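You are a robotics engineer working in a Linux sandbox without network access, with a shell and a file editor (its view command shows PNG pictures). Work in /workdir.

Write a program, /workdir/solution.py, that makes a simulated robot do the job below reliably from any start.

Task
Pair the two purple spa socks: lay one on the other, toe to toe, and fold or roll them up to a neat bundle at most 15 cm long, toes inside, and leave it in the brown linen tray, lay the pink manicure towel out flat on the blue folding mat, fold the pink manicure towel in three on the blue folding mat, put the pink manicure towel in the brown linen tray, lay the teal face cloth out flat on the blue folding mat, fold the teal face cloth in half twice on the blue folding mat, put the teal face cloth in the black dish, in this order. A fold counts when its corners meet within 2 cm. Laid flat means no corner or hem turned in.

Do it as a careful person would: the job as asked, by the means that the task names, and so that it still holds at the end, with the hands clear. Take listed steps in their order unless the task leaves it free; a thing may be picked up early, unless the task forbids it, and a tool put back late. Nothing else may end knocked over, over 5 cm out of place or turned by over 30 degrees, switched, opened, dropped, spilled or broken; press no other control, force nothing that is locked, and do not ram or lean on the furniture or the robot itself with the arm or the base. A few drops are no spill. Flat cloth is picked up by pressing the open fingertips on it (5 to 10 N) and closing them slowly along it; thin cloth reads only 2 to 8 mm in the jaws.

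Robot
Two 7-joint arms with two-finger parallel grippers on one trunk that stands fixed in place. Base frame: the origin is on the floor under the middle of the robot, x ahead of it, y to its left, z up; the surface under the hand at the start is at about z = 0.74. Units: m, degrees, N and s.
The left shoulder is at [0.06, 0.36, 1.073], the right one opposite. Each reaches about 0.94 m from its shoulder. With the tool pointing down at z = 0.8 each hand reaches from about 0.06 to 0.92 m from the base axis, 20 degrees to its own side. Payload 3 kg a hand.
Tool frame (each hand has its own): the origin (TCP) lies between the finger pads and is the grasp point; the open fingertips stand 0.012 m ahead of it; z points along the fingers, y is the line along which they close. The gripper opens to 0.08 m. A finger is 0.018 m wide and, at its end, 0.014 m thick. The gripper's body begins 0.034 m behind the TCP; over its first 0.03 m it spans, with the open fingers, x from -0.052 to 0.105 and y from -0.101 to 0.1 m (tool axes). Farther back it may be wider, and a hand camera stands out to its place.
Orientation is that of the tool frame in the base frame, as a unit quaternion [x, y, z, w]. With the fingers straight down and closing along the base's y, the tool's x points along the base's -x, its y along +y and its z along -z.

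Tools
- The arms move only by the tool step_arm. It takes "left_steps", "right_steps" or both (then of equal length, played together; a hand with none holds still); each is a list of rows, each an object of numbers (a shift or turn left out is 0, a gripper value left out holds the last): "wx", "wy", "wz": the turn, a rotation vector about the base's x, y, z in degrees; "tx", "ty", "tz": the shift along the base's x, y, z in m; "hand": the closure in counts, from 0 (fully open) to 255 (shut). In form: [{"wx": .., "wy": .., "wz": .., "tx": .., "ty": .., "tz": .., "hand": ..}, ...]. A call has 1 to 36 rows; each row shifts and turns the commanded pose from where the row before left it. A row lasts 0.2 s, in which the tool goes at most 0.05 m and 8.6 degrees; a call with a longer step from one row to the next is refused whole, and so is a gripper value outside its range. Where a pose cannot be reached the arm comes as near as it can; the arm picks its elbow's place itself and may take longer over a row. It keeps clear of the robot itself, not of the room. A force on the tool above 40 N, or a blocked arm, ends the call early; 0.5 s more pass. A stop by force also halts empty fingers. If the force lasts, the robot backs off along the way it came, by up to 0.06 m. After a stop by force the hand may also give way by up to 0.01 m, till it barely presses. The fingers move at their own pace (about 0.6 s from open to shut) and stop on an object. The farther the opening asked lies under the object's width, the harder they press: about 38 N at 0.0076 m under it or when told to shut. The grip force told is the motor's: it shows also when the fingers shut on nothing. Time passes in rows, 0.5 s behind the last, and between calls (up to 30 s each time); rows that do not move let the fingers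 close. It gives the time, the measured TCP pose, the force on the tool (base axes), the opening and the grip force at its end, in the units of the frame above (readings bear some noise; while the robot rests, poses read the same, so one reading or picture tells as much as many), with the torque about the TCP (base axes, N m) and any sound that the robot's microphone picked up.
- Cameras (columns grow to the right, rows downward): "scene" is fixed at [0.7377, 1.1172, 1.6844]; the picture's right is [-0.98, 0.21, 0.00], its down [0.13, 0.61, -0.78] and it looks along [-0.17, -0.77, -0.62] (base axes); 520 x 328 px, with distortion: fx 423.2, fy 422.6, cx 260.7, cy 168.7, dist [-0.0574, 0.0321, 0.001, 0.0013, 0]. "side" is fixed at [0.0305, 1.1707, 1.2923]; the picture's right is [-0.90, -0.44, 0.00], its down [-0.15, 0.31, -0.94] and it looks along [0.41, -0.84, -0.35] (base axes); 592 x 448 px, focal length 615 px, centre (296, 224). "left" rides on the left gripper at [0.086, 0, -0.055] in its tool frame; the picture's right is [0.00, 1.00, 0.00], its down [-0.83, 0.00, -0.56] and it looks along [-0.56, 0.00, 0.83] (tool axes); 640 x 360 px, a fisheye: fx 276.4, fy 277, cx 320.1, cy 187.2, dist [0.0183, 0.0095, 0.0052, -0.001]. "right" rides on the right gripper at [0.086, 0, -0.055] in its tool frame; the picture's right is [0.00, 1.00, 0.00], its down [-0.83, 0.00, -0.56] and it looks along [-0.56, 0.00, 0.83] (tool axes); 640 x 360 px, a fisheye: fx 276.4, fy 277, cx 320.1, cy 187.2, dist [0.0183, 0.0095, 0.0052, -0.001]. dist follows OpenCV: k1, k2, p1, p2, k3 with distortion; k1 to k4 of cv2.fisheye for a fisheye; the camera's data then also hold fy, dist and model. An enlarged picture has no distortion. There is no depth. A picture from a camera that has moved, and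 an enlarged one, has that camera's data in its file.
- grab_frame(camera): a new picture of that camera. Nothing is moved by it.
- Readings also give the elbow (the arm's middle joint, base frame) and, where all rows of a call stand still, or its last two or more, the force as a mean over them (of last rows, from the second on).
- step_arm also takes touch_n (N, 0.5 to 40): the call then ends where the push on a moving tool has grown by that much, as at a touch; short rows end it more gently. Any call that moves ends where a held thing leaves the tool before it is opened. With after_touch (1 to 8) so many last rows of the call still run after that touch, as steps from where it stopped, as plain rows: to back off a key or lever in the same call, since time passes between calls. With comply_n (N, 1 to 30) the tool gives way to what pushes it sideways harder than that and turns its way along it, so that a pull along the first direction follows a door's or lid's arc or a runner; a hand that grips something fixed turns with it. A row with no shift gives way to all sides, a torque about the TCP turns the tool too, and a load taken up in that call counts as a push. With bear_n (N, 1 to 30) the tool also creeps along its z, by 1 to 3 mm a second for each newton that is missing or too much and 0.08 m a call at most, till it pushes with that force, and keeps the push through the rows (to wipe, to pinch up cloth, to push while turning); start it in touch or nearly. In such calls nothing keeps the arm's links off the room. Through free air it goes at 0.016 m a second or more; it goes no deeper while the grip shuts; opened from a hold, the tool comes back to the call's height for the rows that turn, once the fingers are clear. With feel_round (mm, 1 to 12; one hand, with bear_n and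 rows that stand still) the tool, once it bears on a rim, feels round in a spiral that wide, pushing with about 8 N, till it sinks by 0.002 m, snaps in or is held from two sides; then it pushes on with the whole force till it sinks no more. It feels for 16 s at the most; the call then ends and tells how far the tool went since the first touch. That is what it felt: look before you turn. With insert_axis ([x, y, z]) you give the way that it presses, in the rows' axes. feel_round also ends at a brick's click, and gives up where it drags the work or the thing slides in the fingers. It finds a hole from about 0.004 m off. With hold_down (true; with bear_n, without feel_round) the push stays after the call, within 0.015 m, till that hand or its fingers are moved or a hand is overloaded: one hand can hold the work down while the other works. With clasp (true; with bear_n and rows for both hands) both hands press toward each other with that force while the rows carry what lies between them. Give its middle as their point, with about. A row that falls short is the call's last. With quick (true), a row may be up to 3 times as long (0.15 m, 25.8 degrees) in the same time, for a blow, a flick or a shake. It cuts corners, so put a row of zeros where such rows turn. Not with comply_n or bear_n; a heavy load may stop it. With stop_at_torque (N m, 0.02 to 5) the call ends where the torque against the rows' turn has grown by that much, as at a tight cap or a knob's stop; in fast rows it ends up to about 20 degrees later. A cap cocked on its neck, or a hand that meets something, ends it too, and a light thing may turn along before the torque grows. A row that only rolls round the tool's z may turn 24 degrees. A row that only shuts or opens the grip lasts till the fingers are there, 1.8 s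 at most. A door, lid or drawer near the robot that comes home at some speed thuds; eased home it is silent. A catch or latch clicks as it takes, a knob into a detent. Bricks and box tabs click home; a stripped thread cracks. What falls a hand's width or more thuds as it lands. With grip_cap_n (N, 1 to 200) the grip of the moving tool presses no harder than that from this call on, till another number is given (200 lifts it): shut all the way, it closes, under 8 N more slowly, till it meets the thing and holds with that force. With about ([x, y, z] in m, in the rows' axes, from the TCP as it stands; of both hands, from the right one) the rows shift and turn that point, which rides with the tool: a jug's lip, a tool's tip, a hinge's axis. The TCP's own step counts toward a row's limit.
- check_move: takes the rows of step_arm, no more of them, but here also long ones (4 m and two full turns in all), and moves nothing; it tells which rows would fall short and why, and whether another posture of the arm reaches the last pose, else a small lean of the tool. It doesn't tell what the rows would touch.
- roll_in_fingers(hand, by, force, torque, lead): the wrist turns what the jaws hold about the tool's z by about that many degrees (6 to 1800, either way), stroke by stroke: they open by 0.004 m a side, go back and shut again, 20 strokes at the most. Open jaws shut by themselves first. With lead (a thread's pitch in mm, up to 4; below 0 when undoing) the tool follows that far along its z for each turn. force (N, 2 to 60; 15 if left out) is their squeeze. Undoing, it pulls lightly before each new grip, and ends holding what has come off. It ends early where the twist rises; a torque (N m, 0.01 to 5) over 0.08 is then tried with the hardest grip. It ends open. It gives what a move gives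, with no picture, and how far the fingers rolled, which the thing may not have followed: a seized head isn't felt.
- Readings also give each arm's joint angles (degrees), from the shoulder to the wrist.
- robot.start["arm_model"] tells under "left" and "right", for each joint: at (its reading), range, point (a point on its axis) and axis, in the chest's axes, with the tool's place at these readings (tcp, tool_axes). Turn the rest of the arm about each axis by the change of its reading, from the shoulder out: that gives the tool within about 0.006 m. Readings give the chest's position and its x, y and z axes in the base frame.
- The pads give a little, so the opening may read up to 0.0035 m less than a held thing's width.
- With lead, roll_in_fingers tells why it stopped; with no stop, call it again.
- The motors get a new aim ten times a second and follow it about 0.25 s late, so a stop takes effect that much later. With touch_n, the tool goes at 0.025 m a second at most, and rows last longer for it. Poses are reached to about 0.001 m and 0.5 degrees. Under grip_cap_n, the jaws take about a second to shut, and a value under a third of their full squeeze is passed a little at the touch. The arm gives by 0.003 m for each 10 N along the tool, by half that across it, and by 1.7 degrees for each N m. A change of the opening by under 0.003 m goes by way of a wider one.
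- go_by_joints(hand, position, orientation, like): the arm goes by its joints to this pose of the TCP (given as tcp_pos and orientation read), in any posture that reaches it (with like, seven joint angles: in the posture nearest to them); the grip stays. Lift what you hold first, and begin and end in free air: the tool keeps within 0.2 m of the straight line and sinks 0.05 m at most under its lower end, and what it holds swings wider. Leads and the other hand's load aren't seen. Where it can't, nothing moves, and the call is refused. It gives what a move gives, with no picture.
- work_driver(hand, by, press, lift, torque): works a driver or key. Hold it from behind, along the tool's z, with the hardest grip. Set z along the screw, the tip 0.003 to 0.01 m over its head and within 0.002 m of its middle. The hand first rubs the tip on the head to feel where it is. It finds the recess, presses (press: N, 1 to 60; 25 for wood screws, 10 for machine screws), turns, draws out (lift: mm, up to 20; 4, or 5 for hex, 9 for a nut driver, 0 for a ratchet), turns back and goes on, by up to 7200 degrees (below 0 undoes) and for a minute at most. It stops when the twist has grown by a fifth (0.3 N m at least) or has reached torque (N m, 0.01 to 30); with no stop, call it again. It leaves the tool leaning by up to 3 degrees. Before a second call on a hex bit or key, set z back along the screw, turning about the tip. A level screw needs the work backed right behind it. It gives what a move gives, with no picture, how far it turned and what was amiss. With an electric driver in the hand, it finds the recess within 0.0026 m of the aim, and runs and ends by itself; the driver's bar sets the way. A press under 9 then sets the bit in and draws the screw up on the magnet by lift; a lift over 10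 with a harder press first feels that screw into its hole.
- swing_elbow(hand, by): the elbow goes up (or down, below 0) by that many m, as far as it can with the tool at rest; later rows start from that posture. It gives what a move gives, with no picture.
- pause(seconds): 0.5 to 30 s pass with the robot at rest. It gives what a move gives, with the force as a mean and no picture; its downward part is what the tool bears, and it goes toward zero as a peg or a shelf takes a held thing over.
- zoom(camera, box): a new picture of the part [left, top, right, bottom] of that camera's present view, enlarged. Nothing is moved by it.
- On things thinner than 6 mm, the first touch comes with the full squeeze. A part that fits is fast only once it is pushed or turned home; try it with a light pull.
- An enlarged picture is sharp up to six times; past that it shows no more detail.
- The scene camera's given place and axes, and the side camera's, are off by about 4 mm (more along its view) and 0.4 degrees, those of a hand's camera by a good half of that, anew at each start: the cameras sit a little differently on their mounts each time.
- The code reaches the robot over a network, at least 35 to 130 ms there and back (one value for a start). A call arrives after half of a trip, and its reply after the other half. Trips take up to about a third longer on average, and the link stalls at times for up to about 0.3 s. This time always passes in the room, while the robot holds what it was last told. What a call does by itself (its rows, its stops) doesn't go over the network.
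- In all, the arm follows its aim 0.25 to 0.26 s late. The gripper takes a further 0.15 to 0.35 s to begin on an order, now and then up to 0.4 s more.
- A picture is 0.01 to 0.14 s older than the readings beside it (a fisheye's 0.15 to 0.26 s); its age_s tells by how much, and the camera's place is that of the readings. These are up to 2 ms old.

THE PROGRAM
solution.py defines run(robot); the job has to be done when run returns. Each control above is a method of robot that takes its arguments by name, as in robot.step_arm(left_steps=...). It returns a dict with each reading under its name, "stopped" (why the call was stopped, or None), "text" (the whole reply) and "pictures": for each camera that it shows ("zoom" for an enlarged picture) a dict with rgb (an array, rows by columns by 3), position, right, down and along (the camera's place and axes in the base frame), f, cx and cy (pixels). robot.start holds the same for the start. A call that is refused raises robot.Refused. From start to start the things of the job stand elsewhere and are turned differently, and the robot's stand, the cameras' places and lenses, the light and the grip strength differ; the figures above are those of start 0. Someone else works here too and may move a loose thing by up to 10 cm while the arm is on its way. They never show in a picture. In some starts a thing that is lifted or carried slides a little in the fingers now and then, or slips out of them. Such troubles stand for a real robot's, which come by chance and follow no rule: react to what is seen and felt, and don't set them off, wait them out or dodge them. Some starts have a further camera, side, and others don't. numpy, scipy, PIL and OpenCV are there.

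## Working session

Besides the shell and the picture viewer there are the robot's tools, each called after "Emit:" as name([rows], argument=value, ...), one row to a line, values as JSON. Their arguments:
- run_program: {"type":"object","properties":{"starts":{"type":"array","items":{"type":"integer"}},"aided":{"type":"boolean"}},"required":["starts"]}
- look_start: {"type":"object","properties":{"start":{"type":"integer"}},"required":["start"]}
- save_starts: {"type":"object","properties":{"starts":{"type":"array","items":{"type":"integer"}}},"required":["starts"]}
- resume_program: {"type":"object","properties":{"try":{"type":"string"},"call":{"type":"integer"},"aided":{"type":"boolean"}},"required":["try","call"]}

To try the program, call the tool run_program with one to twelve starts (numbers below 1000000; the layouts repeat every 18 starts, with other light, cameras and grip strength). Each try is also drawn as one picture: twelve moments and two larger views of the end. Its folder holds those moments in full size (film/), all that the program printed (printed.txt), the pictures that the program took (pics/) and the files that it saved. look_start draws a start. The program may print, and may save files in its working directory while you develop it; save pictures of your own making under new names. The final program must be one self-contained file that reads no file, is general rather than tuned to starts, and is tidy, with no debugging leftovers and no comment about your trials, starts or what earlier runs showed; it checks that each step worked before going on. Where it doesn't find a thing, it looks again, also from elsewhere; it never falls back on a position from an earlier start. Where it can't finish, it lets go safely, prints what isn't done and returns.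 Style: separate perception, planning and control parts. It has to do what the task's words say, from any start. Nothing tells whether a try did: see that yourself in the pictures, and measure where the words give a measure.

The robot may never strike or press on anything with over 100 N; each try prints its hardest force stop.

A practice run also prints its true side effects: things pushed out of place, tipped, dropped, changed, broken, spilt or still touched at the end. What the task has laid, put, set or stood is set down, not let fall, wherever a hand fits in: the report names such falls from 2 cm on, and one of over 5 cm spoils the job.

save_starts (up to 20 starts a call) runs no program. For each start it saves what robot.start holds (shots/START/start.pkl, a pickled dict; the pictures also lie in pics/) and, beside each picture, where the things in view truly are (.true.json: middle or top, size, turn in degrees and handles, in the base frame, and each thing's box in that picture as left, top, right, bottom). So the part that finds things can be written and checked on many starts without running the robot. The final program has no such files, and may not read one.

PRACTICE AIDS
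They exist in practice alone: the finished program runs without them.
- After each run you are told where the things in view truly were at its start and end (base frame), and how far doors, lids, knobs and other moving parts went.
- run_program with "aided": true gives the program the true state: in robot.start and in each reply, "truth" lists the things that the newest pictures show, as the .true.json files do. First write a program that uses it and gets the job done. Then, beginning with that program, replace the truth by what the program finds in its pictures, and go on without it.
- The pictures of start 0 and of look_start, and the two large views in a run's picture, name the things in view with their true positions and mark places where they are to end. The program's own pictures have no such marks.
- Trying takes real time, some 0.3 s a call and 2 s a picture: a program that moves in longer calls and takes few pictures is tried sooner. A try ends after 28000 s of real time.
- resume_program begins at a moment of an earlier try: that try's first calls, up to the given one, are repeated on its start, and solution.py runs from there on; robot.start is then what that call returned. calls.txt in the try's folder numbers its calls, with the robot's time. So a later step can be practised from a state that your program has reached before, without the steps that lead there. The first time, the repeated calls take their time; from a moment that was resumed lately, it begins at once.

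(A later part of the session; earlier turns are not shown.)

Emit:
run_program(starts=[102,103,104,105,106,107,108,109,110,111])

```text
start 102: the program ran to its end; ended at 1021 s after 617 calls; force stops 3, the hardest at 40 N; side effects: none; picture: runs/026_start102/film.png
truly, at the start (base frame, m): brown linen tray top [0.425, -0.495, 0.744], turned -90.0 degrees; purple spa sock middle [0.471, 0.394, 0.743]; purple spa sock middle [0.469, 0.269, 0.743]; pink manicure towel middle [0.77, 0.108, 0.763]; blue folding mat top [0.43, -0.08, 0.743], turned -90.0 degrees; teal face cloth middle [0.763, -0.182, 0.757]; black dish top [0.756, -0.463, 0.744], turned -158.0 degrees; brown linen tray middle [0.425, -0.495, 0.755], turned -90.0 degrees; black dish middle [0.756, -0.463, 0.752], turned -158.0 degrees
truly, at the end (base frame, m): brown linen tray top [0.425, -0.495, 0.744], turned -90.0 degrees; purple spa sock middle [0.351, -0.482, 0.765]; purple spa sock middle [0.348, -0.483, 0.765]; pink manicure towel middle [0.486, -0.503, 0.754]; blue folding mat top [0.43, -0.08, 0.743], turned -90.0 degrees; teal face cloth middle [0.765, -0.471, 0.759]; black dish top [0.756, -0.463, 0.744], turned -158.0 degrees; brown linen tray middle [0.425, -0.495, 0.755], turned -90.0 degrees
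Done: pair the two purple spa socks
  the socks are 12.1 cm long
Done: fold the socks up to a bundle
  the socks are 11.4 cm long
  the socks are 12.2 cm long
Done: leave the bundle in the brown linen tray
Done: lay the pink manicure towel out flat
  the flap lies 0.6 cm from its place
  the flap lies 0.5 cm from its place
  the corners lie 0.8 cm apart
Done: fold the pink manicure towel
  the corners lie 1.1 cm apart
Done: put the pink manicure towel in the brown linen tray
Done: lay the teal face cloth out flat
  the flap lies 0.7 cm from its place
  the flap lies 0.5 cm from its place
  the corners lie 1.7 cm apart
Done: fold the teal face cloth
  the corners lie 3.4 cm apart
To be done again: fold the teal face cloth
To be done again: lay the teal face cloth out flat
Done: lay the teal face cloth out flat
  the flap lies 0.2 cm from its place
  the flap lies 0.3 cm from its place
  the corners lie 1.2 cm apart
Done: fold the teal face cloth
  the corners lie 1.7 cm apart
Done: put the teal face cloth in the black dish
  the socks are 12.2 cm long
The job is done.

start 103: the program ran to its end; ended at 875 s after 501 calls; force stops 0; side effects: none; picture: runs/026_start103/film.png
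truly, at the start (base frame, m): brown linen tray top [0.481, -0.552, 0.744], turned -92.0 degrees; purple spa sock middle [0.521, 0.394, 0.743]; purple spa sock middle [0.52, 0.269, 0.743]; pink manicure towel middle [0.761, 0.093, 0.763]; blue folding mat top [0.48, -0.08, 0.743], turned -90.0 degrees; teal face cloth middle [0.771, -0.164, 0.757]; black dish top [0.843, -0.431, 0.744], turned -9.0 degrees; brown linen tray middle [0.481, -0.552, 0.755], turned -92.0 degrees; black dish middle [0.843, -0.431, 0.752], turned -9.0 degrees
truly, at the end (base frame, m): brown linen tray top [0.481, -0.552, 0.744], turned -92.0 degrees; purple spa sock middle [0.409, -0.528, 0.766]; purple spa sock middle [0.393, -0.532, 0.764]; pink manicure towel middle [0.546, -0.551, 0.754]; blue folding mat top [0.48, -0.08, 0.743], turned -90.0 degrees; teal face cloth middle [0.84, -0.438, 0.759]; black dish top [0.843, -0.431, 0.744], turned -9.0 degrees; brown linen tray middle [0.481, -0.552, 0.755], turned -92.0 degrees
Done: pair the two purple spa socks
  the socks are 13.8 cm long
Done: fold the socks up to a bundle
  the socks are 13.0 cm long
  the socks are 12.3 cm long
Done: leave the bundle in the brown linen tray
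Done: lay the pink manicure towel out flat
  the flap lies 0.4 cm from its place
  the flap lies 1.0 cm from its place
  the corners lie 0.5 cm apart
Done: fold the pink manicure towel
  the corners lie 1.2 cm apart
Done: put the pink manicure towel in the brown linen tray
Done: lay the teal face cloth out flat
  the flap lies 0.5 cm from its place
  the flap lies 0.9 cm from its place
  the corners lie 0.9 cm apart
Done: fold the teal face cloth
  the corners lie 1.5 cm apart
Done: put the teal face cloth in the black dish
  the socks are 12.4 cm long
The job is done.

start 104: the program ran to its end; ended at 2755 s after 1617 calls; force stops 0; side effects: none; picture: runs/026_start104/film.png
truly, at the start (base frame, m): brown linen tray top [0.437, -0.453, 0.744], turned -4.0 degrees; purple spa sock middle [0.471, 0.444, 0.743]; purple spa sock middle [0.47, 0.319, 0.743]; pink manicure towel middle [0.711, 0.143, 0.763]; blue folding mat top [0.43, -0.03, 0.743], turned -90.0 degrees; teal face cloth middle [0.741, -0.096, 0.756]; black dish top [0.772, -0.437, 0.744], turned -63.0 degrees; brown linen tray middle [0.437, -0.453, 0.755], turned -4.0 degrees; black dish middle [0.772, -0.437, 0.752], turned -63.0 degrees
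truly, at the end (base frame, m): brown linen tray top [0.437, -0.453, 0.744], turned -4.0 degrees; purple spa sock middle [0.376, -0.437, 0.764]; purple spa sock middle [0.367, -0.441, 0.765]; pink manicure towel middle [0.503, -0.454, 0.755]; blue folding mat top [0.43, -0.03, 0.743], turned -90.0 degrees; teal face cloth middle [0.774, -0.444, 0.758]; black dish top [0.772, -0.437, 0.744], turned -63.0 degrees; brown linen tray middle [0.437, -0.453, 0.755], turned -4.0 degrees
Done: pair the two purple spa socks
  the socks are 13.2 cm long
Done: fold the socks up to a bundle
  the socks are 12.3 cm long
  the socks are 12.5 cm long
Done: leave the bundle in the brown linen tray
Done: lay the pink manicure towel out flat
  the flap lies 0.2 cm from its place
  the flap lies 0.4 cm from its place
  the corners lie 0.6 cm apart
Done: fold the pink manicure towel
  the corners lie 0.5 cm apart
Done: put the pink manicure towel in the brown linen tray
Done: lay the teal face cloth out flat
  the flap lies 0.6 cm from its place
  the flap lies 9.9 cm from its place
To be done again: lay the teal face cloth out flat
Done: lay the teal face cloth out flat
  the flap lies 0.5 cm from its place
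  the flap lies 0.4 cm from its place
  the corners lie 1.3 cm apart
Done: fold the teal face cloth
  the corners lie 2.0 cm apart
To be done again: fold the teal face cloth
To be done again: lay the teal face cloth out flat
Done: lay the teal face cloth out flat
  the flap lies 0.5 cm from its place
  the flap lies 0.6 cm from its place
  the corners lie 1.7 cm apart
Done: fold the teal face cloth
  the corners lie 3.5 cm apart
To be done again: fold the teal face cloth
To be done again: lay the teal face cloth out flat
Done: lay the teal face cloth out flat
  the flap lies 2.0 cm from its place
To be done again: lay the teal face cloth out flat
Done: lay the teal face cloth out flat
  the flap lies 1.8 cm from its place
To be done again: lay the teal face cloth out flat
Done: lay the teal face cloth out flat
  the flap lies 0.5 cm from its place
  the flap lies 0.8 cm from its place
  the corners lie 1.9 cm apart
Done: fold the teal face cloth
  the corners lie 3.5 cm apart
To be done again: fold the teal face cloth
To be done again: lay the teal face cloth out flat
Done: lay the teal face cloth out flat
  the flap lies 0.6 cm from its place
  the flap lies 0.8 cm from its place
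  the corners lie 2.0 cm apart
To be done again: lay the teal face cloth out flat
Done: lay the teal face cloth out flat
  the flap lies 1.1 cm from its place
  the flap lies 1.2 cm from its place
  the corners lie 1.3 cm apart
Done: fold the teal face cloth
  the corners lie 1.7 cm apart
Done: put the teal face cloth in the black dish
  the socks are 12.5 cm long
The job is done.

start 105: the program ran to its end; ended at 1560 s after 950 calls; force stops 1, the hardest at 40 N; side effects: none; picture: runs/026_start105/film.png
truly, at the start (base frame, m): brown linen tray top [0.475, -0.495, 0.744], turned -90.0 degrees; purple spa sock middle [0.521, 0.394, 0.743]; purple spa sock middle [0.52, 0.269, 0.743]; pink manicure towel middle [0.761, 0.093, 0.763]; blue folding mat top [0.48, -0.08, 0.743], turned -90.0 degrees; teal face cloth middle [0.745, -0.145, 0.757]; black dish top [0.836, -0.426, 0.744], turned 90.0 degrees; brown linen tray middle [0.475, -0.495, 0.755], turned -90.0 degrees; black dish middle [0.836, -0.426, 0.752], turned 90.0 degrees
truly, at the end (base frame, m): brown linen tray top [0.475, -0.495, 0.744], turned -90.0 degrees; purple spa sock middle [0.396, -0.477, 0.763]; purple spa sock middle [0.393, -0.478, 0.764]; pink manicure towel middle [0.551, -0.5, 0.755]; blue folding mat top [0.48, -0.08, 0.743], turned -90.0 degrees; teal face cloth middle [0.835, -0.438, 0.761]; black dish top [0.836, -0.426, 0.744], turned 90.0 degrees; brown linen tray middle [0.475, -0.495, 0.755], turned -90.0 degrees
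Done: pair the two purple spa socks
  the socks are 12.0 cm long
Done: fold the socks up to a bundle
  the socks are 11.7 cm long
  the socks are 11.4 cm long
Done: leave the bundle in the brown linen tray
Done: lay the pink manicure towel out flat
  the flap lies 0.1 cm from its place
  the flap lies 0.6 cm from its place
  the corners lie 0.6 cm apart
Done: fold the pink manicure towel
  the corners lie 1.1 cm apart
Done: put the pink manicure towel in the brown linen tray
Done: lay the teal face cloth out flat
  the flap lies 0.3 cm from its place
  the flap lies 0.9 cm from its place
  the corners lie 1.6 cm apart
Done: fold the teal face cloth
  the corners lie 2.5 cm apart
To be done again: fold the teal face cloth
To be done again: lay the teal face cloth out flat
Done: lay the teal face cloth out flat
  the flap lies 0.6 cm from its place
  the flap lies 0.8 cm from its place
  the corners lie 1.2 cm apart
Done: fold the teal face cloth
  the corners lie 1.9 cm apart
To be done again: fold the teal face cloth
To be done again: lay the teal face cloth out flat
Done: lay the teal face cloth out flat
  the flap lies 0.1 cm from its place
  the flap lies 0.5 cm from its place
  the corners lie 1.0 cm apart
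Done: fold the teal face cloth
  the corners lie 1.4 cm apart
Done: put the teal face cloth in the black dish
  the socks are 11.4 cm long
The job is done.

start 106: the program ran to its end; ended at 2034 s after 1219 calls; force stops 1, the hardest at 40 N; side effects: none; picture: runs/026_start106/film.png
truly, at the start (base frame, m): brown linen tray top [0.475, -0.495, 0.744], turned -90.0 degrees; purple spa sock middle [0.521, 0.394, 0.743]; purple spa sock middle [0.52, 0.269, 0.743]; pink manicure towel middle [0.761, 0.093, 0.763]; blue folding mat top [0.48, -0.08, 0.743], turned -90.0 degrees; teal face cloth middle [0.768, -0.136, 0.757]; black dish top [0.778, -0.363, 0.744], turned 98.0 degrees; brown linen tray middle [0.475, -0.495, 0.755], turned -90.0 degrees; black dish middle [0.778, -0.363, 0.752], turned 98.0 degrees
truly, at the end (base frame, m): brown linen tray top [0.475, -0.495, 0.744], turned -90.0 degrees; purple spa sock middle [0.396, -0.487, 0.763]; purple spa sock middle [0.393, -0.487, 0.762]; pink manicure towel middle [0.542, -0.496, 0.754]; blue folding mat top [0.48, -0.08, 0.743], turned -90.0 degrees; teal face cloth middle [0.779, -0.366, 0.758]; black dish top [0.778, -0.363, 0.744], turned 98.0 degrees; brown linen tray middle [0.475, -0.495, 0.755], turned -90.0 degrees
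Done: pair the two purple spa socks
  the socks are 12.0 cm long
Done: fold the socks up to a bundle
  the socks are 11.4 cm long
  the socks are 12.0 cm long
Done: leave the bundle in the brown linen tray
Done: lay the pink manicure towel out flat
  the flap lies 0.2 cm from its place
  the flap lies 0.4 cm from its place
  the corners lie 0.7 cm apart
Done: fold the pink manicure towel
  the corners lie 2.2 cm apart
To be done again: fold the pink manicure towel
To be done again: lay the pink manicure towel out flat
Done: lay the pink manicure towel out flat
  the flap lies 0.3 cm from its place
  the flap lies 1.9 cm from its place
To be done again: lay the pink manicure towel out flat
Done: lay the pink manicure towel out flat
  the flap lies 0.2 cm from its place
  the flap lies 0.5 cm from its place
  the corners lie 0.6 cm apart
Done: fold the pink manicure towel
  the corners lie 1.7 cm apart
Done: put the pink manicure towel in the brown linen tray
Done: lay the teal face cloth out flat
  the flap lies 0.1 cm from its place
  the flap lies 1.0 cm from its place
  the corners lie 1.1 cm apart
Done: fold the teal face cloth
  the corners lie 1.9 cm apart
To be done again: fold the teal face cloth
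To be done again: lay the teal face cloth out flat
Done: lay the teal face cloth out flat
  the flap lies 0.3 cm from its place
  the flap lies 0.8 cm from its place
  the corners lie 2.2 cm apart
To be done again: lay the teal face cloth out flat
Done: lay the teal face cloth out flat
  the flap lies 0.5 cm from its place
  the flap lies 0.8 cm from its place
  the corners lie 1.9 cm apart
Done: fold the teal face cloth
  the corners lie 2.2 cm apart
To be done again: fold the teal face cloth
To be done again: lay the teal face cloth out flat
Done: lay the teal face cloth out flat
  the flap lies 0.6 cm from its place
  the flap lies 0.9 cm from its place
  the corners lie 1.0 cm apart
Done: fold the teal face cloth
  the corners lie 2.0 cm apart
To be done again: fold the teal face cloth
To be done again: lay the teal face cloth out flat
Done: lay the teal face cloth out flat
  the flap lies 0.3 cm from its place
  the flap lies 1.2 cm from its place
  the corners lie 1.1 cm apart
Done: fold the teal face cloth
  the corners lie 1.5 cm apart
Done: put the teal face cloth in the black dish
  the socks are 12.0 cm long
The job is done.

start 107: the program ran to its end; ended at 1165 s after 696 calls; force stops 1, the hardest at 40 N; side effects: none; picture: runs/026_start107/film.png
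truly, at the start (base frame, m): brown linen tray top [0.425, -0.495, 0.744], turned -90.0 degrees; purple spa sock middle [0.471, 0.394, 0.743]; purple spa sock middle [0.47, 0.269, 0.743]; pink manicure towel middle [0.758, 0.119, 0.761]; blue folding mat top [0.43, -0.08, 0.743], turned -90.0 degrees; teal face cloth middle [0.72, -0.129, 0.756]; black dish top [0.739, -0.41, 0.744], turned -70.0 degrees; black dish middle [0.739, -0.41, 0.752], turned -70.0 degrees; brown linen tray middle [0.425, -0.495, 0.755], turned -90.0 degrees
truly, at the end (base frame, m): brown linen tray top [0.425, -0.495, 0.744], turned -90.0 degrees; purple spa sock middle [0.341, -0.486, 0.772]; purple spa sock middle [0.326, -0.492, 0.771]; pink manicure towel middle [0.494, -0.497, 0.754]; blue folding mat top [0.43, -0.08, 0.743], turned -90.0 degrees; teal face cloth middle [0.737, -0.412, 0.758]; black dish top [0.739, -0.41, 0.744], turned -70.0 degrees; brown linen tray middle [0.425, -0.495, 0.755], turned -90.0 degrees
Done: pair the two purple spa socks
  the socks are 13.5 cm long
Done: fold the socks up to a bundle
  the socks are 13.9 cm long
  the socks are 12.5 cm long
Done: leave the bundle in the brown linen tray
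Done: lay the pink manicure towel out flat
  the flap lies 0.4 cm from its place
  the flap lies 1.9 cm from its place
To be done again: lay the pink manicure towel out flat
Done: lay the pink manicure towel out flat
  the flap lies 2.3 cm from its place
To be done again: lay the pink manicure towel out flat
Done: lay the pink manicure towel out flat
  the flap lies 0.7 cm from its place
  the flap lies 0.5 cm from its place
  the corners lie 0.4 cm apart
Done: fold the pink manicure towel
  the corners lie 1.0 cm apart
Done: put the pink manicure towel in the brown linen tray
Done: lay the teal face cloth out flat
  the flap lies 0.5 cm from its place
  the flap lies 1.5 cm from its place
  the corners lie 1.4 cm apart
Done: fold the teal face cloth
  the corners lie 1.8 cm apart
Done: put the teal face cloth in the black dish
  the socks are 12.6 cm long
The job is done.

start 108: the program ran to its end; ended at 1206 s after 733 calls; force stops 1, the hardest at 40 N; side effects: none; picture: runs/026_start108/film.png
truly, at the start (base frame, m): brown linen tray top [0.469, -0.494, 0.744], turned 6.0 degrees; purple spa sock middle [0.521, 0.444, 0.743]; purple spa sock middle [0.52, 0.319, 0.743]; pink manicure towel middle [0.761, 0.143, 0.763]; blue folding mat top [0.48, -0.03, 0.743], turned -90.0 degrees; teal face cloth middle [0.805, -0.108, 0.759]; black dish top [0.798, -0.37, 0.744], turned 60.0 degrees; brown linen tray middle [0.469, -0.494, 0.755], turned 6.0 degrees; black dish middle [0.798, -0.37, 0.752], turned 60.0 degrees
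truly, at the end (base frame, m): brown linen tray top [0.469, -0.494, 0.744], turned 6.0 degrees; purple spa sock middle [0.396, -0.486, 0.763]; purple spa sock middle [0.397, -0.485, 0.762]; pink manicure towel middle [0.535, -0.481, 0.755]; blue folding mat top [0.48, -0.03, 0.743], turned -90.0 degrees; teal face cloth middle [0.802, -0.374, 0.76]; black dish top [0.798, -0.37, 0.744], turned 60.0 degrees; brown linen tray middle [0.469, -0.494, 0.755], turned 6.0 degrees
Done: pair the two purple spa socks
  the socks are 12.5 cm long
Done: fold the socks up to a bundle
  the socks are 12.8 cm long
  the socks are 12.2 cm long
Done: leave the bundle in the brown linen tray
Done: lay the pink manicure towel out flat
  the flap lies 0.4 cm from its place
  the flap lies 0.3 cm from its place
  the corners lie 0.7 cm apart
Done: fold the pink manicure towel
  the corners lie 0.7 cm apart
Done: put the pink manicure towel in the brown linen tray
Done: lay the teal face cloth out flat
  the flap lies 0.5 cm from its place
  the flap lies 1.5 cm from its place
  the corners lie 1.1 cm apart
Done: fold the teal face cloth
  the corners lie 2.2 cm apart
To be done again: fold the teal face cloth
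To be done again: lay the teal face cloth out flat
Done: lay the teal face cloth out flat
  the flap lies 0.3 cm from its place
  the flap lies 0.7 cm from its place
  the corners lie 1.3 cm apart
Done: fold the teal face cloth
  the corners lie 2.0 cm apart
To be done again: fold the teal face cloth
To be done again: lay the teal face cloth out flat
Done: lay the teal face cloth out flat
  the flap lies 0.7 cm from its place
  the flap lies 0.6 cm from its place
  the corners lie 1.1 cm apart
Done: fold the teal face cloth
  the corners lie 1.7 cm apart
Done: put the teal face cloth in the black dish
  the socks are 12.3 cm long
The job is done.

start 109: the program ran to its end; ended at 753 s after 445 calls; force stops 0; side effects: none; picture: runs/026_start109/film.png
truly, at the start (base frame, m): brown linen tray top [0.425, -0.445, 0.744], turned -90.0 degrees; purple spa sock middle [0.471, 0.444, 0.743]; purple spa sock middle [0.469, 0.319, 0.743]; pink manicure towel middle [0.711, 0.144, 0.763]; blue folding mat top [0.43, -0.03, 0.743], turned -90.0 degrees; teal face cloth middle [0.704, -0.082, 0.758]; black dish top [0.79, -0.332, 0.744], turned 136.0 degrees; black dish middle [0.79, -0.332, 0.752], turned 136.0 degrees; brown linen tray middle [0.425, -0.445, 0.755], turned -90.0 degrees
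truly, at the end (base frame, m): brown linen tray top [0.425, -0.445, 0.744], turned -90.0 degrees; purple spa sock middle [0.352, -0.435, 0.763]; purple spa sock middle [0.346, -0.438, 0.764]; pink manicure towel middle [0.492, -0.447, 0.754]; blue folding mat top [0.43, -0.03, 0.743], turned -90.0 degrees; teal face cloth middle [0.787, -0.335, 0.76]; black dish top [0.79, -0.332, 0.744], turned 137.0 degrees; brown linen tray middle [0.425, -0.445, 0.755], turned -90.0 degrees
Done: pair the two purple spa socks
  the socks are 12.4 cm long
Done: fold the socks up to a bundle
  the socks are 12.3 cm long
  the socks are 12.7 cm long
Done: leave the bundle in the brown linen tray
Done: lay the pink manicure towel out flat
  the flap lies 0.2 cm from its place
  the flap lies 1.0 cm from its place
  the corners lie 0.9 cm apart
Done: fold the pink manicure towel
  the corners lie 1.0 cm apart
Done: put the pink manicure towel in the brown linen tray
Done: lay the teal face cloth out flat
  the flap lies 0.5 cm from its place
  the flap lies 1.0 cm from its place
  the corners lie 1.3 cm apart
Done: fold the teal face cloth
  the corners lie 1.7 cm apart
Done: put the teal face cloth in the black dish
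  the socks are 12.7 cm long
The job is done.

start 110: the program ran to its end; ended at 1622 s after 1011 calls; force stops 0; side effects: none; picture: runs/026_start110/film.png
truly, at the start (base frame, m): brown linen tray top [0.457, -0.391, 0.744], turned -179.0 degrees; purple spa sock middle [0.521, 0.494, 0.743]; purple spa sock middle [0.52, 0.369, 0.743]; pink manicure towel middle [0.818, 0.235, 0.762]; blue folding mat top [0.48, 0.02, 0.743], turned -90.0 degrees; teal face cloth middle [0.793, -0.073, 0.757]; black dish top [0.815, -0.354, 0.744], turned -90.0 degrees; brown linen tray middle [0.457, -0.391, 0.755], turned -179.0 degrees; black dish middle [0.815, -0.354, 0.752], turned -90.0 degrees
truly, at the end (base frame, m): brown linen tray top [0.457, -0.391, 0.744], turned -179.0 degrees; purple spa sock middle [0.386, -0.382, 0.761]; purple spa sock middle [0.378, -0.383, 0.762]; pink manicure towel middle [0.517, -0.388, 0.754]; blue folding mat top [0.48, 0.02, 0.743], turned -90.0 degrees; teal face cloth middle [0.81, -0.37, 0.756]; black dish top [0.815, -0.354, 0.744], turned -90.0 degrees; brown linen tray middle [0.457, -0.391, 0.755], turned -179.0 degrees
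Done: pair the two purple spa socks
  the socks are 11.8 cm long
Done: fold the socks up to a bundle
  the socks are 12.3 cm long
  the socks are 13.3 cm long
Done: leave the bundle in the brown linen tray
Done: lay the pink manicure towel out flat
  the flap lies 0.3 cm from its place
  the flap lies 2.7 cm from its place
To be done again: lay the pink manicure towel out flat
Done: lay the pink manicure towel out flat
  the flap lies 0.2 cm from its place
  the flap lies 0.5 cm from its place
  the corners lie 0.6 cm apart
Done: fold the pink manicure towel
  the corners lie 1.8 cm apart
Done: put the pink manicure towel in the brown linen tray
Done: lay the teal face cloth out flat
  the flap lies 0.3 cm from its place
  the flap lies 1.2 cm from its place
  the corners lie 1.2 cm apart
Done: fold the teal face cloth
  the corners lie 2.2 cm apart
To be done again: fold the teal face cloth
To be done again: lay the teal face cloth out flat
Done: lay the teal face cloth out flat
  the flap lies 0.3 cm from its place
  the flap lies 0.5 cm from its place
  the corners lie 1.1 cm apart
Done: fold the teal face cloth
  the corners lie 0.9 cm apart
Done: put the teal face cloth in the black dish
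  the socks are 13.3 cm long
The job is done.

start 111: the program ran to its end; ended at 1724 s after 1019 calls; force stops 0; side effects: none; picture: runs/026_start111/film.png
truly, at the start (base frame, m): brown linen tray top [0.425, -0.545, 0.744], turned -90.0 degrees; purple spa sock middle [0.471, 0.344, 0.743]; purple spa sock middle [0.469, 0.219, 0.743]; pink manicure towel middle [0.711, 0.044, 0.763]; blue folding mat top [0.43, -0.13, 0.743], turned -90.0 degrees; teal face cloth middle [0.718, -0.185, 0.757]; black dish top [0.782, -0.42, 0.744], turned 93.0 degrees; brown linen tray middle [0.425, -0.545, 0.755], turned -90.0 degrees
truly, at the end (base frame, m): brown linen tray top [0.425, -0.545, 0.744], turned -90.0 degrees; purple spa sock middle [0.338, -0.535, 0.764]; purple spa sock middle [0.342, -0.534, 0.763]; pink manicure towel middle [0.497, -0.548, 0.755]; blue folding mat top [0.43, -0.13, 0.743], turned -90.0 degrees; teal face cloth middle [0.78, -0.428, 0.758]; black dish top [0.782, -0.42, 0.744], turned 93.0 degrees; brown linen tray middle [0.425, -0.545, 0.755], turned -90.0 degrees
Done: pair the two purple spa socks
  the socks are 12.6 cm long
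Done: fold the socks up to a bundle
  the socks are 12.2 cm long
  the socks are 12.2 cm long
Done: leave the bundle in the brown linen tray
Done: lay the pink manicure towel out flat
  the flap lies 0.4 cm from its place
  the flap lies 0.6 cm from its place
  the corners lie 0.5 cm apart
Done: fold the pink manicure towel
  the corners lie 0.6 cm apart
Done: put the pink manicure towel in the brown linen tray
Done: lay the teal face cloth out flat
  the flap lies 0.5 cm from its place
  the flap lies 0.8 cm from its place
  the corners lie 2.0 cm apart
To be done again: lay the teal face cloth out flat
Done: lay the teal face cloth out flat
  the flap lies 1.1 cm from its place
  the flap lies 1.7 cm from its place
To be done again: lay the teal face cloth out flat
Done: lay the teal face cloth out flat
  the flap lies 0.5 cm from its place
  the flap lies 0.5 cm from its place
  the corners lie 1.3 cm apart
Done: fold the teal face cloth
  the corners lie 1.6 cm apart
Done: put the teal face cloth in the black dish
  the socks are 12.2 cm long
The job is done.
```

```bash
cd /workdir; md5sum solution.py; ls runs | grep '^026'; ls runs/026_start110 runs/026_start110/film; ls runs/026_start110/pics | tail -30
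```

```text
c3cba5f279211f7718516b3f902218c1  solution.py
026_start102
026_start103
026_start104
026_start105
026_start106
026_start107
026_start108
026_start109
026_start110
026_start111
runs/026_start110:
calls.txt
film
film.png
pics
printed.txt
solution.py

runs/026_start110/film:
00_0s.png
01_48s.png
02_97s.png
03_142s.png
04_227s.png
05_364s.png
06_566s.png
07_740s.png
08_910s.png
09_1065s.png
10_1322s.png
11_1622s.png
903_zoom.json
903_zoom.png
905_zoom.json
905_zoom.png
908_left.json
908_left.png
923_zoom.json
923_zoom.png
925_zoom.json
925_zoom.png
930_left.json
930_left.png
940_zoom.json
940_zoom.png
942_zoom.json
942_zoom.png
946_left.json
946_left.png
961_zoom.json
961_zoom.png
963_zoom.json
963_zoom.png
967_left.json
967_left.png
982_zoom.json
982_zoom.png
984_zoom.json
984_zoom.png
987_left.json
987_left.png
```

```bash
cd /workdir; for s in 102 103 104 105 106 107 108 109 110 111; do echo "== $s"; tail -8 runs/026_start$s/printed.txt; ls runs/026_start$s/pics | grep zoom.png | tail -8 | tr '\n' ' '; echo; done
```

```text
== 102
  the flap lies 0.2 cm from its place
  the flap lies 0.3 cm from its place
  the corners lie 1.2 cm apart
Done: fold the teal face cloth
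  the corners lie 1.7 cm apart
Done: put the teal face cloth in the black dish
  the socks are 12.2 cm long
The job is done.
638_zoom.png 640_zoom.png 642_zoom.png 658_zoom.png 660_zoom.png 663_zoom.png 667_zoom.png 669_zoom.png 
== 103
  the flap lies 0.5 cm from its place
  the flap lies 0.9 cm from its place
  the corners lie 0.9 cm apart
Done: fold the teal face cloth
  the corners lie 1.5 cm apart
Done: put the teal face cloth in the black dish
  the socks are 12.4 cm long
The job is done.
515_zoom.png 517_zoom.png 519_zoom.png 539_zoom.png 541_zoom.png 543_zoom.png 547_zoom.png 549_zoom.png 
== 104
  the flap lies 1.1 cm from its place
  the flap lies 1.2 cm from its place
  the corners lie 1.3 cm apart
Done: fold the teal face cloth
  the corners lie 1.7 cm apart
Done: put the teal face cloth in the black dish
  the socks are 12.5 cm long
The job is done.
937_zoom.png 939_zoom.png 961_zoom.png 963_zoom.png 977_zoom.png 979_zoom.png 993_zoom.png 995_zoom.png 
== 105
  the flap lies 0.1 cm from its place
  the flap lies 0.5 cm from its place
  the corners lie 1.0 cm apart
Done: fold the teal face cloth
  the corners lie 1.4 cm apart
Done: put the teal face cloth in the black dish
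  the socks are 11.4 cm long
The job is done.
941_zoom.png 953_zoom.png 955_zoom.png 966_zoom.png 968_zoom.png 980_zoom.png 982_zoom.png 985_zoom.png 
== 106
  the flap lies 0.3 cm from its place
  the flap lies 1.2 cm from its place
  the corners lie 1.1 cm apart
Done: fold the teal face cloth
  the corners lie 1.5 cm apart
Done: put the teal face cloth in the black dish
  the socks are 12.0 cm long
The job is done.
931_zoom.png 933_zoom.png 952_zoom.png 954_zoom.png 970_zoom.png 972_zoom.png 984_zoom.png 986_zoom.png 
== 107
  the flap lies 0.5 cm from its place
  the flap lies 1.5 cm from its place
  the corners lie 1.4 cm apart
Done: fold the teal face cloth
  the corners lie 1.8 cm apart
Done: put the teal face cloth in the black dish
  the socks are 12.6 cm long
The job is done.
717_zoom.png 719_zoom.png 721_zoom.png 741_zoom.png 743_zoom.png 745_zoom.png 749_zoom.png 751_zoom.png 
== 108
  the flap lies 0.7 cm from its place
  the flap lies 0.6 cm from its place
  the corners lie 1.1 cm apart
Done: fold the teal face cloth
  the corners lie 1.7 cm apart
Done: put the teal face cloth in the black dish
  the socks are 12.3 cm long
The job is done.
758_zoom.png 760_zoom.png 762_zoom.png 778_zoom.png 780_zoom.png 782_zoom.png 786_zoom.png 788_zoom.png 
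== 109
  the flap lies 0.5 cm from its place
  the flap lies 1.0 cm from its place
  the corners lie 1.3 cm apart
Done: fold the teal face cloth
  the corners lie 1.7 cm apart
Done: put the teal face cloth in the black dish
  the socks are 12.7 cm long
The job is done.
459_zoom.png 461_zoom.png 463_zoom.png 482_zoom.png 484_zoom.png 486_zoom.png 490_zoom.png 492_zoom.png 
== 110
  the flap lies 0.3 cm from its place
  the flap lies 0.5 cm from its place
  the corners lie 1.1 cm apart
Done: fold the teal face cloth
  the corners lie 0.9 cm apart
Done: put the teal face cloth in the black dish
  the socks are 13.3 cm long
The job is done.
923_zoom.png 925_zoom.png 940_zoom.png 942_zoom.png 961_zoom.png 963_zoom.png 982_zoom.png 984_zoom.png 
== 111
  the flap lies 0.5 cm from its place
  the flap lies 0.5 cm from its place
  the corners lie 1.3 cm apart
Done: fold the teal face cloth
  the corners lie 1.6 cm apart
Done: put the teal face cloth in the black dish
  the socks are 12.2 cm long
The job is done.
926_zoom.png 928_zoom.png 947_zoom.png 949_zoom.png 967_zoom.png 969_zoom.png 986_zoom.png 988_zoom.png 
```

```bash
cd /workdir; mkdir -p /tmp/judge; cat > /tmp/judge/m.py <<'E'
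import glob,os,re
from PIL import Image, ImageDraw
S=range(102,112)
for s in S:
    fs=sorted(glob.glob(f'runs/026_start{s}/pics/*.png'),key=lambda f:int(os.path.basename(f).split('_')[0]))
    print(s,[ (os.path.basename(f),Image.open(f).size) for f in fs[-9:]])
print(Image.open('runs/026_start110/film.png').size)
E
python3 /tmp/judge/m.py
```

```text
102 [('646_right.png', (640, 360)), ('652_right.png', (640, 360)), ('658_zoom.png', (640, 640)), ('660_zoom.png', (640, 640)), ('663_zoom.png', (640, 640)), ('665_right.png', (640, 360)), ('667_zoom.png', (640, 640)), ('669_zoom.png', (640, 640)), ('671_right.png', (640, 360))]
103 [('528_right.png', (640, 360)), ('533_right.png', (640, 360)), ('539_zoom.png', (640, 640)), ('541_zoom.png', (640, 640)), ('543_zoom.png', (640, 640)), ('545_right.png', (640, 360)), ('547_zoom.png', (640, 640)), ('549_zoom.png', (640, 640)), ('552_right.png', (640, 360))]
104 [('1666_right.png', (640, 360)), ('1672_right.png', (640, 360)), ('1678_zoom.png', (640, 640)), ('1680_zoom.png', (640, 640)), ('1682_zoom.png', (640, 640)), ('1684_right.png', (640, 360)), ('1686_zoom.png', (640, 640)), ('1688_zoom.png', (640, 640)), ('1690_right.png', (640, 360))]
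105 [('989_right.png', (640, 360)), ('994_right.png', (640, 360)), ('1000_zoom.png', (640, 640)), ('1002_zoom.png', (640, 640)), ('1004_zoom.png', (640, 640)), ('1006_right.png', (640, 360)), ('1008_zoom.png', (640, 640)), ('1010_zoom.png', (640, 640)), ('1012_right.png', (640, 360))]
106 [('1262_right.png', (640, 360)), ('1269_right.png', (640, 360)), ('1275_zoom.png', (640, 640)), ('1277_zoom.png', (640, 640)), ('1279_zoom.png', (640, 640)), ('1281_right.png', (640, 360)), ('1283_zoom.png', (640, 640)), ('1285_zoom.png', (640, 640)), ('1287_right.png', (640, 360))]
107 [('729_right.png', (640, 360)), ('735_right.png', (640, 360)), ('741_zoom.png', (640, 640)), ('743_zoom.png', (640, 640)), ('745_zoom.png', (640, 640)), ('747_right.png', (640, 360)), ('749_zoom.png', (640, 640)), ('751_zoom.png', (640, 640)), ('753_right.png', (640, 360))]
108 [('766_right.png', (640, 360)), ('772_right.png', (640, 360)), ('778_zoom.png', (640, 640)), ('780_zoom.png', (640, 640)), ('782_zoom.png', (640, 640)), ('784_right.png', (640, 360)), ('786_zoom.png', (640, 640)), ('788_zoom.png', (640, 640)), ('790_right.png', (640, 360))]
109 [('469_right.png', (640, 360)), ('476_right.png', (640, 360)), ('482_zoom.png', (640, 640)), ('484_zoom.png', (640, 640)), ('486_zoom.png', (640, 640)), ('488_right.png', (640, 360)), ('490_zoom.png', (640, 640)), ('492_zoom.png', (640, 640)), ('494_right.png', (640, 360))]
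110 [('1050_right.png', (640, 360)), ('1056_right.png', (640, 360)), ('1062_zoom.png', (640, 640)), ('1064_zoom.png', (640, 640)), ('1066_zoom.png', (640, 640)), ('1068_right.png', (640, 360)), ('1070_zoom.png', (640, 640)), ('1072_zoom.png', (640, 640)), ('1074_right.png', (640, 360))]
111 [('1059_right.png', (640, 360)), ('1064_right.png', (640, 360)), ('1070_zoom.png', (640, 640)), ('1072_zoom.png', (640, 640)), ('1074_zoom.png', (640, 640)), ('1076_right.png', (640, 360)), ('1078_zoom.png', (640, 640)), ('1080_zoom.png', (640, 640)), ('1082_right.png', (640, 360))]
(1280, 1000)
```

View /workdir/runs/026_start110/film.png

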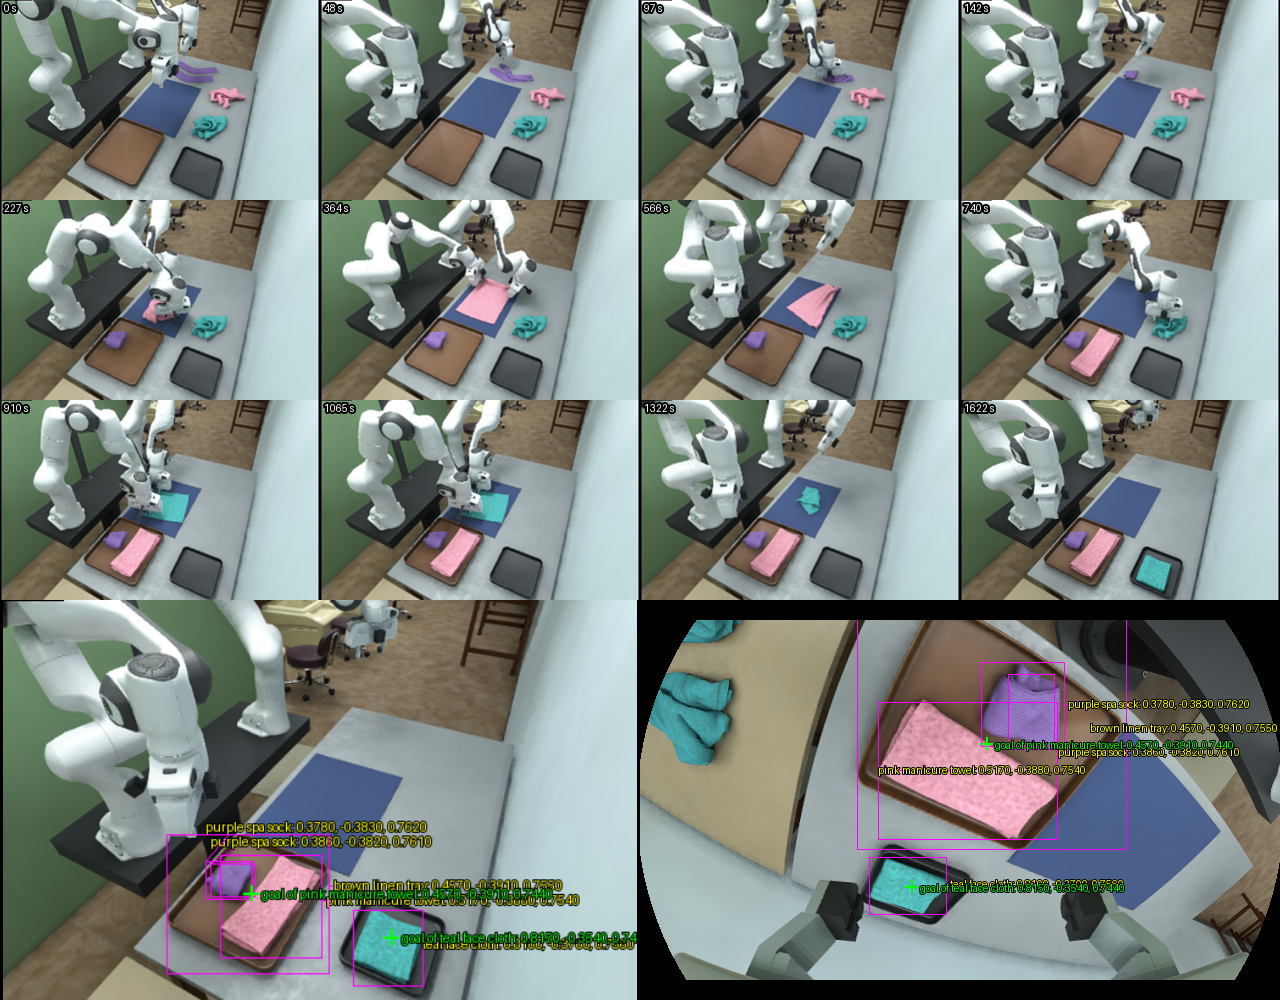

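```bash
cd /workdir; cat > /tmp/judge/m.py <<'E'
import glob,os,re
from PIL import Image, ImageDraw
S=list(range(102,112))
def last(s):
    return sorted(glob.glob(f'runs/026_start{s}/pics/*.png'),key=lambda f:int(os.path.basename(f).split('_')[0]))
def mont(idx,name,w,h,cols):
    rows=(len(S)+cols-1)//cols
    M=Image.new('RGB',(w*cols,h*rows))
    for i,s in enumerate(S):
        im=Image.open(last(s)[idx]).convert('RGB').resize((w,h),Image.LANCZOS)
        ImageDraw.Draw(im).text((4,4),str(s),fill=(255,255,0))
        M.paste(im,((i%cols)*w,(i//cols)*h))
    M.save(f'/tmp/judge/{name}.png')
mont(-1,'tray',560,315,3)
mont(-2,'sockB',400,400,4)
mont(-3,'sockA',400,400,4)
mont(-5,'slant',480,480,4)
mont(-6,'faceB',400,400,4)
E
python3 /tmp/judge/m.py
```

```text
(no output)
```

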